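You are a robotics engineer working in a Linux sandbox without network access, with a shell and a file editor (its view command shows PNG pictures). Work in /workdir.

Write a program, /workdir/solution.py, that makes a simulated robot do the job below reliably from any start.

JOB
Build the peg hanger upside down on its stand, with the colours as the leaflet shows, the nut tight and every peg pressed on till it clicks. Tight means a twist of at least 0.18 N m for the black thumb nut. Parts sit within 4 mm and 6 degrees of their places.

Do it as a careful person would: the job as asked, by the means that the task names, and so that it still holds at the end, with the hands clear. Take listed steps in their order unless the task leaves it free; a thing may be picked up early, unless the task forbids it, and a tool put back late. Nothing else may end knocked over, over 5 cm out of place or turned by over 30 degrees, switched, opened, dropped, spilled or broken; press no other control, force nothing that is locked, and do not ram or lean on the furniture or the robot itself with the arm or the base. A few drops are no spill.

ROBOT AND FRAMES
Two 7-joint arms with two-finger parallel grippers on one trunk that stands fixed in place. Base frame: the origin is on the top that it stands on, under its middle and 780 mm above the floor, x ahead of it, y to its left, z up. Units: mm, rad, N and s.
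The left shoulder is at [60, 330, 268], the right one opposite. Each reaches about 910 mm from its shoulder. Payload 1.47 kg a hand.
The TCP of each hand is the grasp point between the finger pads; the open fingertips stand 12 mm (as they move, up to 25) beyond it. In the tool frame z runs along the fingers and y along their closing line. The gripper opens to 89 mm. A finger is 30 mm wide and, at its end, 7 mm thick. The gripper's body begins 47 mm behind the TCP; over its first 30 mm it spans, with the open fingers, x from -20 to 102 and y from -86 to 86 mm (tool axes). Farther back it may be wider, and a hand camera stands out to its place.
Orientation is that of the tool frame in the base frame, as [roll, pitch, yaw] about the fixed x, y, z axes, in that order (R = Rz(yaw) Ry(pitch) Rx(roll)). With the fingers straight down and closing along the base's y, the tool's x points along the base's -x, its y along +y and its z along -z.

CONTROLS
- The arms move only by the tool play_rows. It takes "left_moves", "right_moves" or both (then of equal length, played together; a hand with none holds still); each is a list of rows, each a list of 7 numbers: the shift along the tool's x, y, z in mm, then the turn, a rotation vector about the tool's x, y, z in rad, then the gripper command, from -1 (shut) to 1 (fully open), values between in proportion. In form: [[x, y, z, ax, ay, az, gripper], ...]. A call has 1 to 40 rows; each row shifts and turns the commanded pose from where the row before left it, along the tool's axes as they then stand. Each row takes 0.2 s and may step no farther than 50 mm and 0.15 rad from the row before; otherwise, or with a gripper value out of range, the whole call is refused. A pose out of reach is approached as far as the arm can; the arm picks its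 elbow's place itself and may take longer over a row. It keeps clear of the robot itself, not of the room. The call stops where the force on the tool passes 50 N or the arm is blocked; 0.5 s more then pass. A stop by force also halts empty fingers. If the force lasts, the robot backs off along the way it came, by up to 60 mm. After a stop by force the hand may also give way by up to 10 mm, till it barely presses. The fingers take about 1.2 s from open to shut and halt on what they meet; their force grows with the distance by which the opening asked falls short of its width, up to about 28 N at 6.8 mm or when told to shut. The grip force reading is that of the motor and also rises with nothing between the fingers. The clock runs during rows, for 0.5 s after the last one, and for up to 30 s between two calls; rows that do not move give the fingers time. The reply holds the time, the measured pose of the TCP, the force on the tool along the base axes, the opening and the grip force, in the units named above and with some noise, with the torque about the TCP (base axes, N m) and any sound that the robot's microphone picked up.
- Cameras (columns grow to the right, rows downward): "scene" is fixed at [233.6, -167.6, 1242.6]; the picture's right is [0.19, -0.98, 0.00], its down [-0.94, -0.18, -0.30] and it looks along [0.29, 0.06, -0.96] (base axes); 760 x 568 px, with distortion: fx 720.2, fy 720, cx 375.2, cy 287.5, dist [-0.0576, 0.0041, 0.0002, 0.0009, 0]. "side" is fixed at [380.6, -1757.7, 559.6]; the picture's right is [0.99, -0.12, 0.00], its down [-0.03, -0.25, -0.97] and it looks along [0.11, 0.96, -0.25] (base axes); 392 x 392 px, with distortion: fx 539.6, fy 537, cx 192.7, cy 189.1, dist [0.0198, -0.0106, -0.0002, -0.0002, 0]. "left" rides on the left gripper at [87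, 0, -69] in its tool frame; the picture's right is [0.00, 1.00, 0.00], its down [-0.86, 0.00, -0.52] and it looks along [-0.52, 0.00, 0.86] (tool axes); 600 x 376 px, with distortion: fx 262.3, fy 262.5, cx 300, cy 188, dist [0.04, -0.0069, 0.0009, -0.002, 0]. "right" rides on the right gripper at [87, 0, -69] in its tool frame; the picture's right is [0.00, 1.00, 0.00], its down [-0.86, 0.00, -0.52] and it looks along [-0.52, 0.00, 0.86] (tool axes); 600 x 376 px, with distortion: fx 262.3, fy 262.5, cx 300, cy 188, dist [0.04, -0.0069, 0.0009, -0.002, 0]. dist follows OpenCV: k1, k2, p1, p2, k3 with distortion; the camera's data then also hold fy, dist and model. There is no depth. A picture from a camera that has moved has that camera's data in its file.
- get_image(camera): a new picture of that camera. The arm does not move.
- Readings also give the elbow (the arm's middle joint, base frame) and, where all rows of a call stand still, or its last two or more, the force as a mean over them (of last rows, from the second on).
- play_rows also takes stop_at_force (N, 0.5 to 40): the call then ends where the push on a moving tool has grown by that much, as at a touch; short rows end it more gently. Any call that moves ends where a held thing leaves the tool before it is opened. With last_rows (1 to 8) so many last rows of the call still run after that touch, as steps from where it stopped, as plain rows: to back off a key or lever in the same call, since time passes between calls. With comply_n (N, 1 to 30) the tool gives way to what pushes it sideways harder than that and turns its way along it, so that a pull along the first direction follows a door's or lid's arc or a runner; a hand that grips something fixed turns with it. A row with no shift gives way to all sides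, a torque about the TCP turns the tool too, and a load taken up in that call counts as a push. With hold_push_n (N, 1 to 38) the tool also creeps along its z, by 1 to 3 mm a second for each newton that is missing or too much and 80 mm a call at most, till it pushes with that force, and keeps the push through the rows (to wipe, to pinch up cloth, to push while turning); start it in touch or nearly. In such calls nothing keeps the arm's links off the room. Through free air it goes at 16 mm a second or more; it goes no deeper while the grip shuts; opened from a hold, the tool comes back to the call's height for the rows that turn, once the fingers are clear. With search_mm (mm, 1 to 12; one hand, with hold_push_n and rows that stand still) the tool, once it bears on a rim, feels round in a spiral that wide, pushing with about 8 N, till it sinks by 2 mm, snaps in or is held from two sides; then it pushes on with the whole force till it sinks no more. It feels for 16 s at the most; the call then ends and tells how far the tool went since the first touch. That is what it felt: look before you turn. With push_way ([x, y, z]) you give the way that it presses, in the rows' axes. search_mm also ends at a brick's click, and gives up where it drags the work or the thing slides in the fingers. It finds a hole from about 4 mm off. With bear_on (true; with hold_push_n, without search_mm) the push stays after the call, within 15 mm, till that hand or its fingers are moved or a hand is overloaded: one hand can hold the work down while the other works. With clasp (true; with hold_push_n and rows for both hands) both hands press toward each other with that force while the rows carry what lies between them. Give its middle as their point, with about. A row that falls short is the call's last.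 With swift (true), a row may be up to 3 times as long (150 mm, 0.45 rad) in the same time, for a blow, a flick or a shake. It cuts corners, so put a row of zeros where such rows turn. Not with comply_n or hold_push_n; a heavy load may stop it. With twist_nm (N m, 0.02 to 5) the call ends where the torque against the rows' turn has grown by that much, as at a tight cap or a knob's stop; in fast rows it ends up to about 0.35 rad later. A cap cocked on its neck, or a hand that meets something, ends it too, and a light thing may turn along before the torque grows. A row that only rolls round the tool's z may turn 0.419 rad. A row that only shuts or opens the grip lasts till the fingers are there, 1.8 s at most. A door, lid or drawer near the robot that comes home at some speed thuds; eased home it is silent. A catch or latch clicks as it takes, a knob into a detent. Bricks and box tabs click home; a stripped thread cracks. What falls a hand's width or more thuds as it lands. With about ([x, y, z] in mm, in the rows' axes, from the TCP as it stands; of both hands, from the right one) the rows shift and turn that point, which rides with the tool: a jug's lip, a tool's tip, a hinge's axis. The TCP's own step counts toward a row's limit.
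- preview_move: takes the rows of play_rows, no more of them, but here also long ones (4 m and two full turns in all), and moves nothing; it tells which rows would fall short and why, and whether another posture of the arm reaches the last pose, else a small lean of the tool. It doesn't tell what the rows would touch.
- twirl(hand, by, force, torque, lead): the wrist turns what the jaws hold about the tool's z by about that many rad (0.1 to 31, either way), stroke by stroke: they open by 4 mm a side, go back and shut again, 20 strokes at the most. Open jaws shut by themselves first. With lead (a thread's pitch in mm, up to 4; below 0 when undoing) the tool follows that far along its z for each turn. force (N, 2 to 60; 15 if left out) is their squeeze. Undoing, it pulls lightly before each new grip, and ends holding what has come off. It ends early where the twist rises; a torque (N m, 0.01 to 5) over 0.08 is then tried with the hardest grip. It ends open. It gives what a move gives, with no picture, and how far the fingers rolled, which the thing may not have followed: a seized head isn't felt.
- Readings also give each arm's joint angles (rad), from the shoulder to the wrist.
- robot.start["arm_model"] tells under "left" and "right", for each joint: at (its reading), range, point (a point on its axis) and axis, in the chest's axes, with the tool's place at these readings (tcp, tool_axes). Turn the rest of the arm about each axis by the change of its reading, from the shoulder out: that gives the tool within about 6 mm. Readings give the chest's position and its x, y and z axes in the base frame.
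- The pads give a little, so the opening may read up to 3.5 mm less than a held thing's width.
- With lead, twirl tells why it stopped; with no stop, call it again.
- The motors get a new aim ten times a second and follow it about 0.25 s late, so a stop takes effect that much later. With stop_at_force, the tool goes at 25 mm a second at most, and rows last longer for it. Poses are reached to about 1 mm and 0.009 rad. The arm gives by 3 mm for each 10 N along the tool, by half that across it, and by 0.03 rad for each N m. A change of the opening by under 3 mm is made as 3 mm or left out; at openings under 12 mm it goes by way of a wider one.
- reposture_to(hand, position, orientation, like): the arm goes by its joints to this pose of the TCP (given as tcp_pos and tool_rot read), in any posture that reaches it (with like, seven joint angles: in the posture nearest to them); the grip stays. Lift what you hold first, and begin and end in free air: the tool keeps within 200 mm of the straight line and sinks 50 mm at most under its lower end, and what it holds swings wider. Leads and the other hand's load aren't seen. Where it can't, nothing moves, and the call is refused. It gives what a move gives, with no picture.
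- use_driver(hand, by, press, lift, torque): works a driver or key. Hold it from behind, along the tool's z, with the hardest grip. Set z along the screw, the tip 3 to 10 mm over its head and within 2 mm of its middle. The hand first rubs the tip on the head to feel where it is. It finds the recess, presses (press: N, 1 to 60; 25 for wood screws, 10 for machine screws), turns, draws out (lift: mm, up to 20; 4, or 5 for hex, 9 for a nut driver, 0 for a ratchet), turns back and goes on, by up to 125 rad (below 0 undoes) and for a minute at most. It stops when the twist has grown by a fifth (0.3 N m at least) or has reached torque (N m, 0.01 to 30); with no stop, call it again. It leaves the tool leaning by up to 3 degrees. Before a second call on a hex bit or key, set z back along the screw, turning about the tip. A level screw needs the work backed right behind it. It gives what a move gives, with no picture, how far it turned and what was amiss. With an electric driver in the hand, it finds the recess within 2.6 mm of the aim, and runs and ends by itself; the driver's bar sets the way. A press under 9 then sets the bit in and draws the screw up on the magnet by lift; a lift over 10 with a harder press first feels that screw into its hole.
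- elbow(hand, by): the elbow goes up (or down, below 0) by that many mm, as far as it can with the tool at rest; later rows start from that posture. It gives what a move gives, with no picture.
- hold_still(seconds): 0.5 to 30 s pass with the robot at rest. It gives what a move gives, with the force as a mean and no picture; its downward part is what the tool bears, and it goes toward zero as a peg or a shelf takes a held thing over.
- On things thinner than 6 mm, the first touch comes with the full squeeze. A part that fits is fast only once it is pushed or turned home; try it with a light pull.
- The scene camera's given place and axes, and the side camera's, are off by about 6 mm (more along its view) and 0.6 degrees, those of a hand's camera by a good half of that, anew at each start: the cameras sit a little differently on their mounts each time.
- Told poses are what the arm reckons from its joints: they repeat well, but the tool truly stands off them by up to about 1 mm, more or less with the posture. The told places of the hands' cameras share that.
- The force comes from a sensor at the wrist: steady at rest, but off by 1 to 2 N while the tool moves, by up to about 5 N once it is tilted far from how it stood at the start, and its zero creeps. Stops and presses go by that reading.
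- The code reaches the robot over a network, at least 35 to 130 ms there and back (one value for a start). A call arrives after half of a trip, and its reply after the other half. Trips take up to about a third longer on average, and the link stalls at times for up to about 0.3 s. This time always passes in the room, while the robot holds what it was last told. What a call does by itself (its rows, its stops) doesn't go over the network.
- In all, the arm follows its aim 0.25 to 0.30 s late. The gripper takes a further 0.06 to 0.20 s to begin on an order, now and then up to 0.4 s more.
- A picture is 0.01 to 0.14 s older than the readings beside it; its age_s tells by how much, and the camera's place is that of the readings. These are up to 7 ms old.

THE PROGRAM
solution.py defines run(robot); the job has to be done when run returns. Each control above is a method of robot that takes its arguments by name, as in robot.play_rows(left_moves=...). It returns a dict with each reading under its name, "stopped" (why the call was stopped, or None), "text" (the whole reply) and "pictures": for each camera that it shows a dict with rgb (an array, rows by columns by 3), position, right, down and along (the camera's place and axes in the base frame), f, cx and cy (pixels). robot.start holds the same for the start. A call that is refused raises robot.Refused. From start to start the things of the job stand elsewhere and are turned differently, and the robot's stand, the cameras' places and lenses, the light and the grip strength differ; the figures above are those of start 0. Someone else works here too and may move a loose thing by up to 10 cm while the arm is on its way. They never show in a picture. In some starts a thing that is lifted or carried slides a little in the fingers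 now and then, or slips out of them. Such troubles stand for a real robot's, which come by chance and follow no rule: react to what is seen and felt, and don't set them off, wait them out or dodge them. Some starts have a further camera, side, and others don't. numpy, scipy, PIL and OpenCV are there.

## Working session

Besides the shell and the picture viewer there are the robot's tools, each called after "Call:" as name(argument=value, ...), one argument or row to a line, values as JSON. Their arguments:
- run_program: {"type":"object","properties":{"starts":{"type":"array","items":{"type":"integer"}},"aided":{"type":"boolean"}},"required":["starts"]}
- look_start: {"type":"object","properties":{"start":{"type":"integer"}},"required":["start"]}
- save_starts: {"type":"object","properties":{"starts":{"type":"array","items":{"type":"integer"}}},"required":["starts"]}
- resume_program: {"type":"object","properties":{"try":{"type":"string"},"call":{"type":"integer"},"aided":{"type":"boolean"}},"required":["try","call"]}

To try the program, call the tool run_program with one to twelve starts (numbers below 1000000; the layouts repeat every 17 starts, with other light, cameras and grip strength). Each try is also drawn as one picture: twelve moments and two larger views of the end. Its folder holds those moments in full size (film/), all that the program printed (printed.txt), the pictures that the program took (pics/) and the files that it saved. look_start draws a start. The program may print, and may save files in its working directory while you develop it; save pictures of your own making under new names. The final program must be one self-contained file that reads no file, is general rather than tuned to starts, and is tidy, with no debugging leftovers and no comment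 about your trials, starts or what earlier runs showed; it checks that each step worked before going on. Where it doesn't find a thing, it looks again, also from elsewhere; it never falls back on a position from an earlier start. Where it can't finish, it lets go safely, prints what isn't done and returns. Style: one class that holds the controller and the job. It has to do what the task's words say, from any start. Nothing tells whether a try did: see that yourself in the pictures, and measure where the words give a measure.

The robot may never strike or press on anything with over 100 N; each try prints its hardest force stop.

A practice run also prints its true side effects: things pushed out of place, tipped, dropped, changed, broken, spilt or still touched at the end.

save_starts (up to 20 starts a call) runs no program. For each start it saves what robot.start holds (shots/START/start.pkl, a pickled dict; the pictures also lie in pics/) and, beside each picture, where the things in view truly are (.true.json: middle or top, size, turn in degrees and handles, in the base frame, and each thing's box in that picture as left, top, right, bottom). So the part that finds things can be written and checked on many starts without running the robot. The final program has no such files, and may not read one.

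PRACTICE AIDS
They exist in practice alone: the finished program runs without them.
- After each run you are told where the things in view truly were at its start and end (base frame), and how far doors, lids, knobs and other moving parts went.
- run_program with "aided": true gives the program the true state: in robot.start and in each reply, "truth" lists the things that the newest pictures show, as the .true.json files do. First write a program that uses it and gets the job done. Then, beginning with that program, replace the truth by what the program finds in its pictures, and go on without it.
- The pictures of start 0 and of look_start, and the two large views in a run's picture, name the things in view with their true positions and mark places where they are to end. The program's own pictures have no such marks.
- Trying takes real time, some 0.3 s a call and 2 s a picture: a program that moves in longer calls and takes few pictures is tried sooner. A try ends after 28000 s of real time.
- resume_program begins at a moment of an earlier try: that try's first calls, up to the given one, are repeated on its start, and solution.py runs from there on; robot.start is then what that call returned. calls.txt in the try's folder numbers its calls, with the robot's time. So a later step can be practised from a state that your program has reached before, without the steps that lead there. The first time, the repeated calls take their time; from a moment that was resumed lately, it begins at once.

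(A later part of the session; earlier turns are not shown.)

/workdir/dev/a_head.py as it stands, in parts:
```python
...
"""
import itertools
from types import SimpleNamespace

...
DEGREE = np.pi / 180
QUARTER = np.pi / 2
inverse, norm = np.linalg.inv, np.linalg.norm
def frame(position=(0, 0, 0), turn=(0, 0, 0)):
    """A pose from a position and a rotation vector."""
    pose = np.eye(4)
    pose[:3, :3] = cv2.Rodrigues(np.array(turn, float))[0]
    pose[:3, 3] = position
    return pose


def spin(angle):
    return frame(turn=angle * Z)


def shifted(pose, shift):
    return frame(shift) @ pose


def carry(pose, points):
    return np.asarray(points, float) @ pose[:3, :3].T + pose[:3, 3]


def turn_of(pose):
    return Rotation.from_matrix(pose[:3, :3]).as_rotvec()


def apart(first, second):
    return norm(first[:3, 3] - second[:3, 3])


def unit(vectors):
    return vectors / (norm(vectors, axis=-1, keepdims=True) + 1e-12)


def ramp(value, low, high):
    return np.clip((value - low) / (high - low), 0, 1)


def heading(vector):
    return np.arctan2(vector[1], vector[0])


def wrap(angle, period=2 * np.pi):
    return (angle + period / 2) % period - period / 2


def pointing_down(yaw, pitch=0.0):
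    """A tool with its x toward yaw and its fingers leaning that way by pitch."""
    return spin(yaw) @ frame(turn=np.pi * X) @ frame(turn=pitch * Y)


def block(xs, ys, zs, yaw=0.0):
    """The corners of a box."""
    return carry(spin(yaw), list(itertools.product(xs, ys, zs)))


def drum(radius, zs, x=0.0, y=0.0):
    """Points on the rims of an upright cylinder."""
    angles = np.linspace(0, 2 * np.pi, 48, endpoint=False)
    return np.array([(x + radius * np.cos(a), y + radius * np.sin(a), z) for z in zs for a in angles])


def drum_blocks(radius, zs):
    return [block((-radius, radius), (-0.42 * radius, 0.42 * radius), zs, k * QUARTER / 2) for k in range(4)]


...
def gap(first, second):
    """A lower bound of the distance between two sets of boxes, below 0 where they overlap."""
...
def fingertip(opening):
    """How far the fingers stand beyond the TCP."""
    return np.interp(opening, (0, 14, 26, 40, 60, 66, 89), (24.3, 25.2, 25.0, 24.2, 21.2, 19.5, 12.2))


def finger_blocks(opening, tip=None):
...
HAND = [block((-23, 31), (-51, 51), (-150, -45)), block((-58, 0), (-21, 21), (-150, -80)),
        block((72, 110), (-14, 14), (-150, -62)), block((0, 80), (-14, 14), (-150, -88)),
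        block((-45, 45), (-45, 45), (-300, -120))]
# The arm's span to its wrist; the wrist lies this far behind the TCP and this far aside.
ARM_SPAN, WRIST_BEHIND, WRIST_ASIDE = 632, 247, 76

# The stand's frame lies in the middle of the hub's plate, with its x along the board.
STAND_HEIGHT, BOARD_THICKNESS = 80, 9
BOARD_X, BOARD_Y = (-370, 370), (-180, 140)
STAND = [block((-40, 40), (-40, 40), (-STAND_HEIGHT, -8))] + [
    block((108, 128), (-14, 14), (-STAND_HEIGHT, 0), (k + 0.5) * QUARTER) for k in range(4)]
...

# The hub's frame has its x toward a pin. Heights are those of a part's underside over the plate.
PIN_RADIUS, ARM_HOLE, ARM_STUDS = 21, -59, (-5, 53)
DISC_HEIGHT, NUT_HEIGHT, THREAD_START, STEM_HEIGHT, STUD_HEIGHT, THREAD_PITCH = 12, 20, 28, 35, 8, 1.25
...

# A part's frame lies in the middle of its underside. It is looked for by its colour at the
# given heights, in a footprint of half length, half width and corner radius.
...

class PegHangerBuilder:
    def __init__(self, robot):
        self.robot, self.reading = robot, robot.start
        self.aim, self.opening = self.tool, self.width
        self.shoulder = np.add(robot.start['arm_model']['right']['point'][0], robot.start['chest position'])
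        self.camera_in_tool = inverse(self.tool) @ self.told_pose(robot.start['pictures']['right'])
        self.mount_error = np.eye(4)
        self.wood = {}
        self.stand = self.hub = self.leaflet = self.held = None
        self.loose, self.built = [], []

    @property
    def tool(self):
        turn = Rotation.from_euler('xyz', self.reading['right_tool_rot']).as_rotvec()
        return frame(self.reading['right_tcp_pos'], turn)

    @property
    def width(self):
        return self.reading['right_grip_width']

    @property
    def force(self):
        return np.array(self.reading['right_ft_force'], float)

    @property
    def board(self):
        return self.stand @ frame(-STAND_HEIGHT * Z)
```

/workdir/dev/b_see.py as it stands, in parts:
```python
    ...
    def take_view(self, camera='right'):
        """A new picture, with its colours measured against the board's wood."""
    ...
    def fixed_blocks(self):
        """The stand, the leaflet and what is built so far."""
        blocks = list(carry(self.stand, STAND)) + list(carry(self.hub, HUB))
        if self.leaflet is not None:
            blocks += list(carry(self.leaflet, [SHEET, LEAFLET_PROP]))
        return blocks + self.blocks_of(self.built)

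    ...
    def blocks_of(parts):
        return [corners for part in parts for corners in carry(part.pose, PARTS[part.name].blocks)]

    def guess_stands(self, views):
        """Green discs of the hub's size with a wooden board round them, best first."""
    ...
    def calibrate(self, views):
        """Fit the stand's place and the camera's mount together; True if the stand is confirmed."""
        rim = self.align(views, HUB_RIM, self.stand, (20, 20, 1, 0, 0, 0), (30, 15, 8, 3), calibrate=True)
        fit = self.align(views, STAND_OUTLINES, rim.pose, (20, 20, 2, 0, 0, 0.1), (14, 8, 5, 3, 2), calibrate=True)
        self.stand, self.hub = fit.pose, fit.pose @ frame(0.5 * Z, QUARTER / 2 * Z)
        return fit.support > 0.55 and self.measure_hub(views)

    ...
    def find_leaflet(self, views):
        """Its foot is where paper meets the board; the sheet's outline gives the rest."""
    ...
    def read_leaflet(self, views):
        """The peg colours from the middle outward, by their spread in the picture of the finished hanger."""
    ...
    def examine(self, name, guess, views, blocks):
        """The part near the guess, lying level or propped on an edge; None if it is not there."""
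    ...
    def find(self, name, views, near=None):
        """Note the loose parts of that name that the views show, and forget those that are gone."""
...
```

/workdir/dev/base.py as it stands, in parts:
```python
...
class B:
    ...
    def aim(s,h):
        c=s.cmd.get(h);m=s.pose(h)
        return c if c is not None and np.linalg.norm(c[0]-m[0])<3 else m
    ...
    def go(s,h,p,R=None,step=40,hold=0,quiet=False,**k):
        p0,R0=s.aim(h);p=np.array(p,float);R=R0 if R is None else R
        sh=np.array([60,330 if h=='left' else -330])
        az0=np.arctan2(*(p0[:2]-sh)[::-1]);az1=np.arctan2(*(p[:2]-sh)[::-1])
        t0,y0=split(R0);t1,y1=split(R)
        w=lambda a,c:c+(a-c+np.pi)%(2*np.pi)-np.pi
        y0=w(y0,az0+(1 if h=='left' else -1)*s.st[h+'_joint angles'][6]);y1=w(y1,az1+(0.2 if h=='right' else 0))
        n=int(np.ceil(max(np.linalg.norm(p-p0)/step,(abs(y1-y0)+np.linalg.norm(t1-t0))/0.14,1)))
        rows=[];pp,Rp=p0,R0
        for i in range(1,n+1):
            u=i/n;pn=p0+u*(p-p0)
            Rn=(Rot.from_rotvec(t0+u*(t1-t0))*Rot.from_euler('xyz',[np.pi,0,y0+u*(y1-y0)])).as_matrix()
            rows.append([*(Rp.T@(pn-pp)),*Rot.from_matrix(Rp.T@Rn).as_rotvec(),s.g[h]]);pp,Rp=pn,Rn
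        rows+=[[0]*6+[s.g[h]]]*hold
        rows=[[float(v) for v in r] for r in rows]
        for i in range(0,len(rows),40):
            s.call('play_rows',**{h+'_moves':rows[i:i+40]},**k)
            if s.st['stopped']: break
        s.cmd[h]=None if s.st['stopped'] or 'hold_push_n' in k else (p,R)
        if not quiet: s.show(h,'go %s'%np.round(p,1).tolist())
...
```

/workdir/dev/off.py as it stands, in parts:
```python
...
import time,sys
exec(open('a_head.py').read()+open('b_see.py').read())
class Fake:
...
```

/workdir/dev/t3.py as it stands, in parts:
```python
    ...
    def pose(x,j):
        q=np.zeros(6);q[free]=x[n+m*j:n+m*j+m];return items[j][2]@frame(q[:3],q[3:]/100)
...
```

View /workdir/pics/c3_c.png

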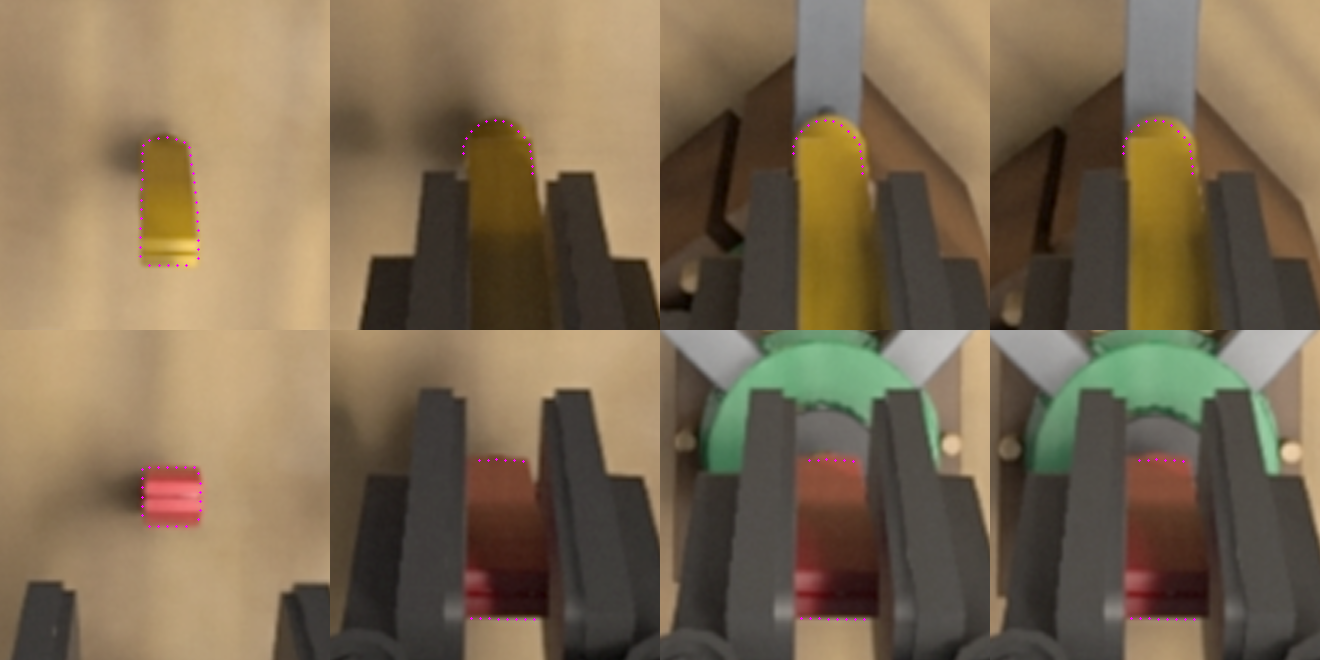

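```bash
cd /workdir/dev; python - <<'E'
import pickle
s=pickle.load(open('../shots/0/start.pkl','rb'));print(s['arm_model']['right']['range'])
E
cp a_head.py a_head_v1.py; cp b_see.py b_see_v1.py
python - <<'E'
s=open('a_head.py').read()
s=s.replace("import itertools\n","import heapq\nimport itertools\n")
s=s.replace('''def pointing_down(yaw, pitch=0.0):
    """A tool with its x toward yaw and its fingers leaning that way by pitch."""
    return spin(yaw) @ frame(turn=np.pi * X) @ frame(turn=pitch * Y)
''','''def pointing_down(yaw, lean=(0, 0, 0)):
    """A tool with its x toward yaw, leaning by a rotation vector in its own axes."""
    return spin(yaw) @ frame(turn=np.pi * X) @ frame(turn=lean)


def yaw_and_lean(tool):
    lean = -unit(np.cross(Z, -tool[2, :3])) * np.arccos(np.clip(-tool[2, 2], -1, 1))
    return heading((tool @ frame(turn=-lean))[:, 0]), lean


def backed(tool, distance, rise=0.0):
    return shifted(tool @ frame(-distance * Z), rise * Z)


def rows_through(poses, opening, step=45.0, turn_step=0.14):
    """Rows that lead in straight lines from the first pose through the others."""
    rows = []
    for start, end in zip(poses, poses[1:]):
        change = inverse(start) @ end
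        count = int(max(apart(start, end) / step, norm(turn_of(change)) / turn_step)) + 1
        shift, turn = change[:3, 3] / count, turn_of(change) / count
        rows += [[*carry(frame(turn=-k * turn), shift), *turn, 2 * opening / FULL_OPENING - 1] for k in range(count)]
    return np.round(rows, 6).tolist()


def cheapest(options, *extras):
    """The option with the least cost, and that cost; an extra cost is worked out only where it matters."""
    queue = sorted((option.cost, index, 0) for index, option in enumerate(options))
    while queue and queue[0][0] < np.inf:
        cost, index, stage = heapq.heappop(queue)
        if stage == len(extras):
            return options[index], cost
        heapq.heappush(queue, (cost + extras[stage](options[index]), index, stage + 1))
    return None, np.inf
''')
s=s.replace('''ARM_SPAN, WRIST_BEHIND, WRIST_ASIDE = 632, 247, 76
''','''ARM_SPAN, WRIST_BEHIND, WRIST_ASIDE = 632, 247, 76
FULL_OPENING, HOVER = 89, 65
PITCHES = np.radians([0, 10, -10, 20, -20, 28, -30, 36, 45, 55])
# How much wider than the part the fingers open, how much higher they stay, and what that costs.
FINGER_SETTINGS = ((14, 0, 0), (7, 0, 8), (7, 3, 16), (7, 5, 24))
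''')
s=s.replace('''# The hub's frame has''','''GROUND = [block(BOARD_X, BOARD_Y, (-30, 0)), block((-900, 900), (-900, 900), (-60, -BOARD_THICKNESS))]

# Camera places over the board: x, y, height, and the tool's yaw and pitch in degrees.
HIGH_VIEWS = [(-200, -40, 320, 0, 10), (-40, -60, 320, 0, 10), (200, -20, 300, 0, 25), (-110, 20, 310, 90, 15),
              (60, -90, 310, -90, 15), (-330, -60, 320, -150, 0)]
HUB_VIEWS = [(-70, -20, 205, -150, 0), (0, -70, 205, -90, 0), (10, -50, 205, 0, 0), (-30, 0, 240, 0, 30),
             (-10, 70, 205, 90, 0)]
SEARCH_VIEWS = [(-280, -100, 260, 0, 20), (-270, 50, 260, 0, 20), (0, -140, 260, 0, 25), (0, 70, 290, 0, 25),
                (270, -100, 250, 0, 35), (250, 60, 250, 0, 35), (-400, -60, 260, -90, 10), (-170, -190, 260, -90, 10)]

# The hub's frame has''')
i=s.index("# A part's frame lies");j=s.index("class PegHangerBuilder")
s=s[:i]+'''# A part's frame lies in the middle of its underside. It is looked for by its colour at the given
# heights, in a footprint of half length, half width and corner radius. A handle is a point, the
# closing line, the width there and a cost. Entry is how high over its seat it may first touch.
PEG_COLOURS = ('red', 'yellow', 'blue')
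PEG_SHAPE = np.vstack([drum(5.3, (0,))] + [block((-half, half), (-6, 6), (z,))
                                           for half, z in ((7.5, 12), (6.5, 50), (3, 60))])
DIAMETERS = [spin(k * 15 * DEGREE)[:3, 0] for k in range(12)]
PARTS = {
    'arm': SimpleNamespace(
        count=4, height=12, entry=9, colour='plain grey', heights=(10,), footprint=(67.5, 7, 0),
        handles=[((x, 0, 6), Y, 14, abs(x + 15) / 2) for x in (-50, -38, -26, -15, -4, 8, 20, 35, 50)],
        blocks=[block((-67.5, 67.5), (-7, 7), (0, 12))]
        + [block((x - 2.3, x + 2.3), (-2.3, 2.3), (12, 20)) for x in ARM_STUDS],
        rough=[(block((-67.5, 67.5), (-7, 7), (0, 12)), 'grey')],
        fine=[(block((-67.05, 67.05), (-6.55, 6.55), (12, 12.01)), 'lit grey'), (drum(3, (12,), ARM_HOLE), 'dark')]
        + [(drum(2.2, (12, 18), x), 'dark') for x in ARM_STUDS]),
    'disc': SimpleNamespace(
        count=1, height=8, entry=STEM_HEIGHT + STUD_HEIGHT - DISC_HEIGHT, colour='green', heights=(6,),
        footprint=(28, 28, 28), handles=[(4 * Z, line, 55, 0) for line in DIAMETERS], blocks=drum_blocks(28, (0, 8)),
        rough=[(drum(27.8, (0, 8)), 'green')], fine=[(drum(27.8, (0, 8)), 'green'), (drum(5.2, (8,)), None)]),
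    'nut': SimpleNamespace(
        count=1, height=13, entry=STEM_HEIGHT + STUD_HEIGHT - THREAD_START, colour='black', heights=(8,),
        footprint=(14, 14, 14), handles=[(6.5 * Z, line, 28, 0) for line in DIAMETERS], blocks=drum_blocks(14, (0, 13)),
        rough=[(drum(14, (0, 13)), 'black')], fine=[(drum(14, (0, 13)), 'black'), (drum(4.2, (13,)), 'dark')]),
    **{colour: SimpleNamespace(
        count=1, height=60, entry=STUD_HEIGHT, colour=colour, heights=(12, 30, 48), footprint=(7, 7, 7),
        handles=[(46 * Z, Y, 12, 0), (42 * Z, X, 14, 60)], blocks=[block((-7.5, 7.5), (-6.5, 6.5), (0, 60))],
        rough=[(PEG_SHAPE, colour)], fine=[(PEG_SHAPE, colour)]) for colour in PEG_COLOURS},
}


'''+s[j:]
s=s.replace("        self.loose, self.built = [], []\n","        self.loose, self.built, self.failed_grasps = [], [], []\n        self.heard = ''\n")
s=s.replace('''    @property
    def tool(self):
        turn = Rotation.from_euler('xyz', self.reading['right_tool_rot']).as_rotvec()
        return frame(self.reading['right_tcp_pos'], turn)
''','''    def pose_of(self, hand):
        turn = Rotation.from_euler('xyz', self.reading[f'{hand}_tool_rot']).as_rotvec()
        return frame(self.reading[f'{hand}_tcp_pos'], turn)

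    @property
    def tool(self):
        return self.pose_of('right')
''')
open('a_head.py','w').write(s)
E
cat > c_move.py <<'E'

    # Moving

    def call(self, control, **arguments):
        self.reading = getattr(self.robot, control)(**arguments)
        self.heard += ''.join(line for line in self.reading['text'].splitlines() if line.startswith('heard'))

    def play(self, poses, step=45.0, **options):
        """Move through the poses; False if the hand was stopped or fell short."""
        rows = rows_through([self.aim, *poses, poses[-1]], self.opening, step)
        for first in range(0, len(rows), 40):
            self.call('play_rows', right_moves=rows[first:first + 40], **options)
            if self.reading['stopped'] or 'out of reach' in self.reading['text']:
                break
        miss = apart(self.tool, poses[-1]) + 100 * norm(turn_of(inverse(self.tool) @ poses[-1]))
        arrived = miss < 6 and not self.reading['stopped']
        self.aim = poses[-1] if arrived else self.tool
        return arrived

    def creep(self, goal, step=5.0, force=6.0):
        """Go slowly from where the hand truly is to the goal; False if it touches something on the way."""
        self.aim = self.tool
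        return self.play([goal], step, stop_at_force=force)

    def set_opening(self, opening):
        self.opening = min(opening, FULL_OPENING)
        self.call('play_rows', right_moves=rows_through([self.aim, self.aim], self.opening))

    def wrist_of(self, tool):
        """The wrist's place, counted from the shoulder."""
        along = tool[:3, 2]
        behind = tool[:3, 3] - WRIST_BEHIND * along - self.shoulder
        return behind - WRIST_ASIDE * unit(behind - (behind @ along) * along)

    def bearing(self, tool):
        return heading(tool[:3, 3] - self.shoulder)

    def wrist_turn(self, tool):
        """Roughly the angle of the last joint."""
        return wrap(self.bearing(tool) - yaw_and_lean(tool)[0])

    def raised(self, tool, height):
        """The tool at that height, or as near to it as the arm reaches."""
        wrist = self.wrist_of(tool)
        headroom = np.sqrt(max((ARM_SPAN - 12) ** 2 - wrist[:2] @ wrist[:2], 0)) - wrist[2]
        return shifted(tool, max(min(height - tool[2, 3], headroom), 0) * Z)

    def room_at(self, tool, obstacles):
        """The distance of the hand, with what it holds, from the obstacles."""
        load = list(carry(self.held.grip, PARTS[self.held.name].blocks)) if self.held else []
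        opening = self.width if self.held else max(self.width, self.opening)
        return gap(carry(tool, HAND + finger_blocks(opening) + load), obstacles)

    def level_line(self, goal):
        """Poses from here to the goal that turn the wrist the way its range allows."""
        (yaw, lean), (_, last_lean) = yaw_and_lean(self.aim), yaw_and_lean(goal)
        joint = self.reading['right_joint angles'][6]
        turn = joint + wrap(self.wrist_turn(self.aim) - joint)
        swing = self.bearing(goal) - self.bearing(self.aim) + turn - self.wrist_turn(goal)
        count = int(max(apart(self.aim, goal) / 40, np.hypot(swing, norm(last_lean - lean)) / 0.13)) + 2
        return [shifted(pointing_down(yaw + share * swing, lean + share * (last_lean - lean)),
                        (1 - share) * self.aim[:3, 3] + share * goal[:3, 3]) for share in np.linspace(0, 1, count)]

    def travel(self, goal):
        """Go up, across at the lowest clear height, and down to the goal; False if that fails."""
        obstacles, loaded = self.obstacles(), bool(self.held)
        for _ in range(3):
            routes = [SimpleNamespace(cost=height / 100, poses=[self.raised(pose, height) for pose in self.level_line(goal)])
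                      for height in (150, 185, 220, 255, 290, 340)]
            route, _ = cheapest(routes, lambda route: max(22 - min(self.room_at(pose, obstacles) for pose in route.poses), 0))
            if self.play(route.poses[:1] + route.poses) and (apart(self.aim, goal) < 0.1 or self.play([goal], 30)):
                return True
            if loaded and not self.still_holding():
                break
        return False

    def can_reach(self, poses):
        """Ask the robot whether it gets through the poses, coming from above."""
        line = [self.raised(pose, 185) for pose in self.level_line(poses[0])]
        rows = rows_through([self.aim, *line[:-1:4], line[-1], *poses], self.opening, 1000, 1.0)
        return 'fall short' not in self.robot.preview_move(right_moves=rows)['text']

    def still_holding(self):
        if self.held and abs(self.width - self.held.width) > 4:
            print(f'The {self.held.name} part slipped out of the fingers.')
            self.held = None
        return bool(self.held)

    def park_left_hand(self):
        """The left hand is not needed; it waits high up beside its shoulder."""
        start, rest = self.pose_of('left'), self.shoulder * (1, -1, 1) + (300, 230, 150)
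        if start[1, 3] < rest[1] - 60:
            risen = shifted(start, max(rest[2] - start[2, 3], 0) * Z)
            poses = [start, risen, shifted(risen, (rest - start[:3, 3]) * (1, 1, 0))]
            self.call('play_rows', left_moves=rows_through(poses, self.reading['left_grip_width'], 35)[:40])

    def view_from(self, x, y, height, yaw, pitch):
        """Take a view with the camera at that place over the board, or higher where there is no room."""
        tool = pointing_down(yaw * DEGREE, pitch * DEGREE * Y)
        tool = self.board @ shifted(tool, (x, y, height) - carry(tool, self.camera_in_tool[:3, 3]))
        self.opening = FULL_OPENING
        while self.room_at(tool, self.obstacles()) < 15:
            tool = shifted(tool, 15 * Z)
        self.travel(tool)
        return self.take_view()

    # Planning

    def obstacles(self, but=None):
        return self.fixed_blocks() + self.blocks_of(part for part in self.loose if part is not but)

    def strain(self, tool, fingers, obstacles):
        """How awkward a pose is for the room, the reach and the wrist; infinite where it cannot be taken."""
        span, turn = norm(self.wrist_of(tool)), abs(self.wrist_turn(tool))
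        hand = carry(tool, HAND + fingers)
        if span > ARM_SPAN - 5 or turn > 2.9 or gap(hand, carry(self.board, GROUND)) < 0.7:
            return np.inf
        way_in = [carry(backed(tool, HOVER, rise), HAND + fingers) for rise in (0, 50)]
        room = gap(np.concatenate([hand, *way_in]), obstacles)
        return np.inf if room < 2 else 30 * (
            ramp(room, 14, 2) + ramp(span, ARM_SPAN - 45, ARM_SPAN) + ramp(span, 230, 130) + ramp(turn, 2.2, 2.9))

    def grasps(self, part):
        """The ways to grip a part, with the lowest corner of the pads just over its underside."""
        model, axes = PARTS[part.name], part.pose[:3, :3]
        upright = np.argmax(abs(axes[2]))
        down = -axes[:, upright] * np.sign(axes[2, upright])
        for (point, line, width, cost), side, pitch in itertools.product(model.handles, (1, -1), PITCHES):
            middle, across = carry(part.pose, point), side * axes @ line
            along = unit(across[2] * across - Z)
            attitude = np.eye(4)
            attitude[:3, :3] = np.transpose([np.cross(across, along), across, along]) @ frame(turn=pitch * Y)[:3, :3]
            slant, _, steepness = down @ attitude[:3, :3]
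            if abs(across[2]) > 0.45 or steepness < 0.5:
                continue
            depth = ((carry(part.pose, model.blocks[0]) - middle) @ down).max() - 2
            aside = 13 * np.clip(3 * slant, -1, 1) * (depth < 20)
            cost += 30 * abs(slant) + 20 * abs(across[2]) + 8 * (pitch < 0)
            if part.name == 'arm':
                cost += 15 * (attitude[:3, 0] @ axes[:, 0] > 0)
            for play, lift, extra in FINGER_SETTINGS:
                beyond = min((depth - lift - 15 * abs(slant) + aside * slant) / steepness, 11)
                if beyond > -3:
                    tool = shifted(attitude, middle - carry(attitude, (aside, 0, fingertip(width) - beyond)))
                    yield SimpleNamespace(cost=cost + extra, grip=inverse(tool) @ part.pose, width=width,
                                          opening=width + play)

    def grasp_strain(self, part, grasp, obstacles):
        tool = part.pose @ inverse(grasp.grip)
        repeats = sum(apart(tool, failed) + 80 * norm(turn_of(inverse(tool) @ failed)) < 25
                      for failed in self.failed_grasps)
        return 25 * repeats + self.strain(tool, finger_blocks(grasp.opening, fingertip(grasp.width)), obstacles)

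    def place_of(self, seat):
        return (seat.on.pose if seat.on else self.hub) @ seat.offset

    def best_seat(self, grasp, seats, obstacles):
        """The seat that suits this grip best, and its cost."""
        fingers = finger_blocks(grasp.width + 12, fingertip(grasp.width))

        def tool_at(seat):
            return shifted(self.place_of(seat), 1.5 * Z) @ inverse(grasp.grip)

        return cheapest(seats, lambda seat: self.strain(tool_at(seat), fingers, obstacles))

    def plan(self, part, seats=()):
        """The best grasp that the arm can reach and that, if seats are given, fits one of them."""
        obstacles = self.obstacles(but=part)

        def reach_cost(grasp):
            tool = part.pose @ inverse(grasp.grip)
            return 0 if self.can_reach([backed(tool, HOVER), tool]) else np.inf

        return cheapest(list(self.grasps(part)), lambda grasp: self.grasp_strain(part, grasp, obstacles),
                        lambda grasp: self.best_seat(grasp, seats, obstacles)[1] if seats else 0, reach_cost)[0]

    def spare_seats(self, name):
        """Places on the board with room round them, clear of the hanger."""
        blocks, obstacles, spots = PARTS[name].blocks, self.obstacles(), []
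        for x, y, yaw in itertools.product(range(-320, 321, 32), range(-150, 61, 30), (0, QUARTER)):
            place = frame((x, y, 0), yaw * Z)
            corners = carry(place, blocks[0])
            if (norm(corners[:, :2], axis=1).min() > 170 and abs(corners[:, 0]).max() < BOARD_X[1] - 15
                    and corners[:, 1].min() > BOARD_Y[0] + 15):
                place = self.board @ place
                room = gap(carry(place, blocks), obstacles)
                spots.append((100 - 2 * room + apart(place, self.tool) / 20, room, place))
        turns = [spin(k * np.pi) for k in range(2)] if name == 'arm' else [spin(k * QUARTER / 2) for k in range(8)]
        return [SimpleNamespace(cost=cost, on=SimpleNamespace(pose=place), offset=turn)
                for cost, room, place in spots if room > 12 for turn in turns]
E
cat > d_job.py <<'E'

    # Handling parts

    def hunt(self, name, near):
        """Look for parts of that name from one place after another, beginning near the given pose."""
        here, views = carry(inverse(self.board), near[:3, 3])[:2], []
        for place in sorted(HIGH_VIEWS + SEARCH_VIEWS, key=lambda place: norm(here - place[:2])):
            views.append(self.view_from(*place))
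            self.find(name, views[-4:])
            if self.missing(name) <= 0:
                return

    def missing(self, name):
        return self.needed[name] - sum(part.name == name for part in self.loose + self.built)

    def pick(self, part, seats=()):
        """Look at the part from close by, grip it and lift it; False if it has moved or the grip failed."""
        grasp = self.plan(part, seats) or (seats and self.plan(part))
        if not grasp:
            raise RuntimeError(f'the hand finds no way to grip the {part.name} part')
        tool = part.pose @ inverse(grasp.grip)
        self.opening = grasp.opening
        if not self.travel(backed(tool, HOVER)):
            self.failed_grasps.append(tool)
            return False
        view, obstacles = self.take_view(), self.obstacles(but=part)
        seen = self.examine(part.name, part.pose, [view], obstacles)
        if seen is None:
            self.loose.remove(part)
            self.find(part.name, [view], part.pose)
            return False
        moved, part.pose = self.misfit(part.name, part.pose, seen.pose), seen.pose
        if moved > 6 or self.grasp_strain(part, grasp, obstacles) == np.inf:
            return False
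        tool = part.pose @ inverse(grasp.grip)
        if self.creep(backed(tool, HOVER - 10)) and self.creep(backed(tool, 18)) and self.creep(tool, 3):
            self.set_opening(0)
            if abs(self.width - grasp.width) < 4:
                error = inverse(self.tool) @ tool
                part.grip, part.width = frame(error[:3, 3] * (1, 0, 1), turn_of(error) * Y) @ grasp.grip, self.width
                self.loose.remove(part)
                self.held = part
                self.play([backed(tool, 0, 12)], 4)
                self.play([backed(tool, HOVER - 12, 12)], 15)
                return self.still_holding()
            self.set_opening(grasp.opening)
        self.failed_grasps.append(tool)
        self.play([backed(tool, HOVER)], 15)
        view = self.take_view()
        for name in PARTS:
            self.find(name, [view], part.pose)
        return False

    def fetch(self, name, seats=()):
        """Get a part of that name into the hand."""
        for _ in range(8):
            if self.missing(name) > 0:
                self.hunt(name, self.tool)
            parts = [part for part in self.loose if part.name == name]
            if not parts:
                raise RuntimeError(f'no {name} part is to be seen')
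            if self.pick(max(parts, key=lambda part: apart(part.pose, frame(self.shoulder))), seats):
                return
        raise RuntimeError(f'the {name} part could not be picked up')

    def lower(self, place, entry):
        """Bring the held part down on a place; how high over it the part comes to bear.

        Each of the short legs before the entry makes up for the error that the last one left.
        """
        goal = place @ inverse(self.held.grip)
        if all(self.creep(backed(goal, 0, entry + rise), step, force)
               for rise, step, force in ((14, 5, 5), (8, 3, 4), (4.5, 2, 4), (1.5, 1.5, 4))):
            self.creep(backed(goal, 0, -6), 1.0, 3)
        return self.tool[2, 3] - goal[2, 3]

    def release(self):
        """Let the held part go and draw back to where the camera sees it."""
        part, self.held = self.held, None
        part.pose = self.tool @ part.grip
        self.set_opening(part.width + 12)
        self.aim = self.tool
        self.play([backed(self.aim, 0, 20)], 5)
        self.play([backed(self.aim, HOVER - 10)], 20)
        return part

    def put_aside(self):
        """Set the held part down upright where there is room to grip it anew."""
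        part = self.held
        seat, _ = self.best_seat(part, self.spare_seats(part.name), self.obstacles())
        if seat is None:
            raise RuntimeError(f'there is no room to set the {part.name} part down')
        if self.travel(backed(self.place_of(seat) @ inverse(part.grip), 0, HOVER)):
            self.measure_grip(self.take_view())
            self.lower(self.place_of(seat), 0)
        if self.still_holding():
            self.loose.append(self.release())

    def insert(self, seats):
        """Bring the held part onto the seat that suits its grip best; that seat, or None."""
        part, entry, seats = self.held, PARTS[self.held.name].entry, list(seats)
        for nudge in NUDGES:
            seat, _ = self.best_seat(part, seats, self.obstacles())
            if seat is None:
                break
            lookout = backed(self.place_of(seat) @ inverse(part.grip), 60, entry + 10)
            if not (self.play([lookout], 20) if apart(self.aim, lookout) < 110 and nudge.any() else self.travel(lookout)):
                seats.remove(seat)
            elif self.still_holding():
                view = self.take_view()
                self.measure_grip(view)
                self.measure_seat(seat, view)
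                self.heard = ''
                height = self.lower(self.place_of(seat) @ frame(nudge), entry)
                if self.still_holding() and height < 2.8:
                    return seat
                self.play([backed(self.aim, 0, max(entry + 10 - height, 5))], 4)
            if not self.still_holding():
                break
        return None

    def press(self):
        """Push down harder and harder till the peg clicks, giving way to the sideways load."""
        start, unloaded, pushed = self.tool, self.force, np.zeros(3)
        load = np.zeros(3)
        while 'snap' not in self.heard and load[2] < PRESS_LIMIT and start[2, 3] - self.tool[2, 3] < 6:
            shift = np.append(load[:2] / 2, -3.5)
            self.push(shift)
            pushed += shift
            load = self.force - unloaded
        self.push(-pushed)
        self.aim = self.tool
        return 'snap' in self.heard

    def push(self, shift):
        rows = rows_through([self.aim] + [shifted(self.aim, shift)] * 3, self.opening, 6)
        self.call('play_rows', right_moves=rows)

    def mount(self, name, seats):
        """Fetch a part, put it on one of the seats and see that it sits there; the part as built."""
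        for _ in range(6):
            self.fetch(name, seats)
            seat = self.insert(seats)
            if seat is None:
                if self.held:
                    self.put_aside()
                continue
            clicked = name not in PEG_COLOURS or self.press()
            part = self.release()
            part.seat = seat
            if clicked and self.sits(part, [self.take_view()]):
                self.built.append(part)
                return part
            self.loose.append(part)
        raise RuntimeError(f'the {name} part does not go onto its seat')

    # The job

    def survey(self):
        """Find the stand, the leaflet and the parts; the peg colours from the middle outward."""
        for camera in ('scene', 'right', 'scene'):
            for guess in self.guess_stands([self.take_view(camera)])[:2]:
                self.stand = self.hub = guess
                self.wood, self.mount_error = {}, np.eye(4)
                views = [self.view_from(*place) for place in HIGH_VIEWS + HUB_VIEWS]
                colours = self.calibrate(views) and self.find_leaflet(views) and self.read_leaflet(views)
                if colours:
                    self.needed.update(zip(colours, (1, 4, 4)))
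                    for name in PARTS:
                        self.find(name, views)
                    return colours
        raise RuntimeError('the stand and the leaflet are not to be seen')

    def clear_round_stand(self):
        """Move the parts aside that the hand could not reach well once the arms are on."""
        arms = [SimpleNamespace(name='arm', pose=self.hub @ offset) for offset in ARM_SEATS]

        def hemmed_in(part):
            obstacles = self.obstacles(but=part) + self.blocks_of(arms)
            return apart(part.pose, self.board) < 260 and cheapest(
                list(self.grasps(part)), lambda grasp: self.grasp_strain(part, grasp, obstacles))[1] > 45

        for _ in range(12):
            for name in PARTS:
                if self.missing(name) > 0:
                    self.hunt(name, self.board @ frame(BOARD_X[0] * X))
            part = next((part for part in self.loose if part.name not in PEG_COLOURS and hemmed_in(part)), None)
            if part is None:
                break
            if self.pick(part):
                self.put_aside()

    def tighten(self, nut):
        """Run the nut down the thread, gripping it anew about its measured axis each time."""
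        for _ in range(9):
            tool = shifted(pointing_down(self.bearing(nut.pose)), nut.pose[:3, 3] + (fingertip(28) + 4) * Z)
            self.opening = 42
            if not (self.travel(backed(tool, HOVER)) and self.measure_nut(nut)):
                continue
            tool[:3, 3] = nut.pose[:3, 3] + (fingertip(28) + 4) * Z
            if self.creep(backed(tool, 25)) and self.creep(backed(tool, 10), 3) and self.creep(tool, 2):
                self.call('twirl', hand='right', by=13, lead=THREAD_PITCH, torque=NUT_TORQUE)
                self.aim, self.opening = self.tool, self.width
                nut.pose[2, 3] += self.tool[2, 3] - tool[2, 3]
                tight = 'torque asked for' in self.reading['text']
                self.play([backed(self.aim, HOVER)], 15)
                if tight and self.measure_nut(nut) and nut.pose[2, 3] - self.hub[2, 3] < NUT_HEIGHT + 2:
                    return
        raise RuntimeError('the nut does not come tight')

    def build(self):
        def seats(on, offset, turns, cost=0):
            return [SimpleNamespace(on=on, offset=offset @ spin(turn), cost=cost) for turn in turns]

        def peg_seats(on, offset):
            return seats(on, offset, (0, np.pi)) + seats(on, offset, QUARTER / 2 * np.array([1, 2, 3, 5, 6, 7]), 50)

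        self.park_left_hand()
        middle, inner, outer = self.survey()
        self.clear_round_stand()
        arms = [self.mount('arm', seats(None, offset, (0,))) for offset in ARM_SEATS]
        any_turn = np.arange(0, 360, 15) * DEGREE
        self.mount('disc', seats(None, frame(DISC_HEIGHT * Z), any_turn))
        nut = self.mount('nut', seats(None, frame(THREAD_START * Z), any_turn))
        self.tighten(nut)
        self.mount(middle, peg_seats(nut, frame((STEM_HEIGHT - NUT_HEIGHT) * Z)))
        for colour, x in zip((inner, outer), ARM_STUDS):
            free = [seat for arm in arms for seat in peg_seats(arm, frame((x, 0, PARTS['arm'].height)))]
            while free:
                taken = self.mount(colour, free).seat.on
                free = [seat for seat in free if seat.on is not taken]

    def run(self):
        try:
            self.build()
            print('The peg hanger is built.')
        except (RuntimeError, self.robot.Refused) as trouble:
            print(f'Not done: {trouble}.')
        self.view_from(*HIGH_VIEWS[0])


def run(robot):
    PegHangerBuilder(robot).run()
E
```

```text
[[-3.05433, 3.05433], [-2.02458, 2.05949], [-3.05433, 3.05433], [-0.05236, 3.15905], [-3.05433, 3.05433], [-1.65806, 3.10669], [-3.05433, 3.05433]]
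```

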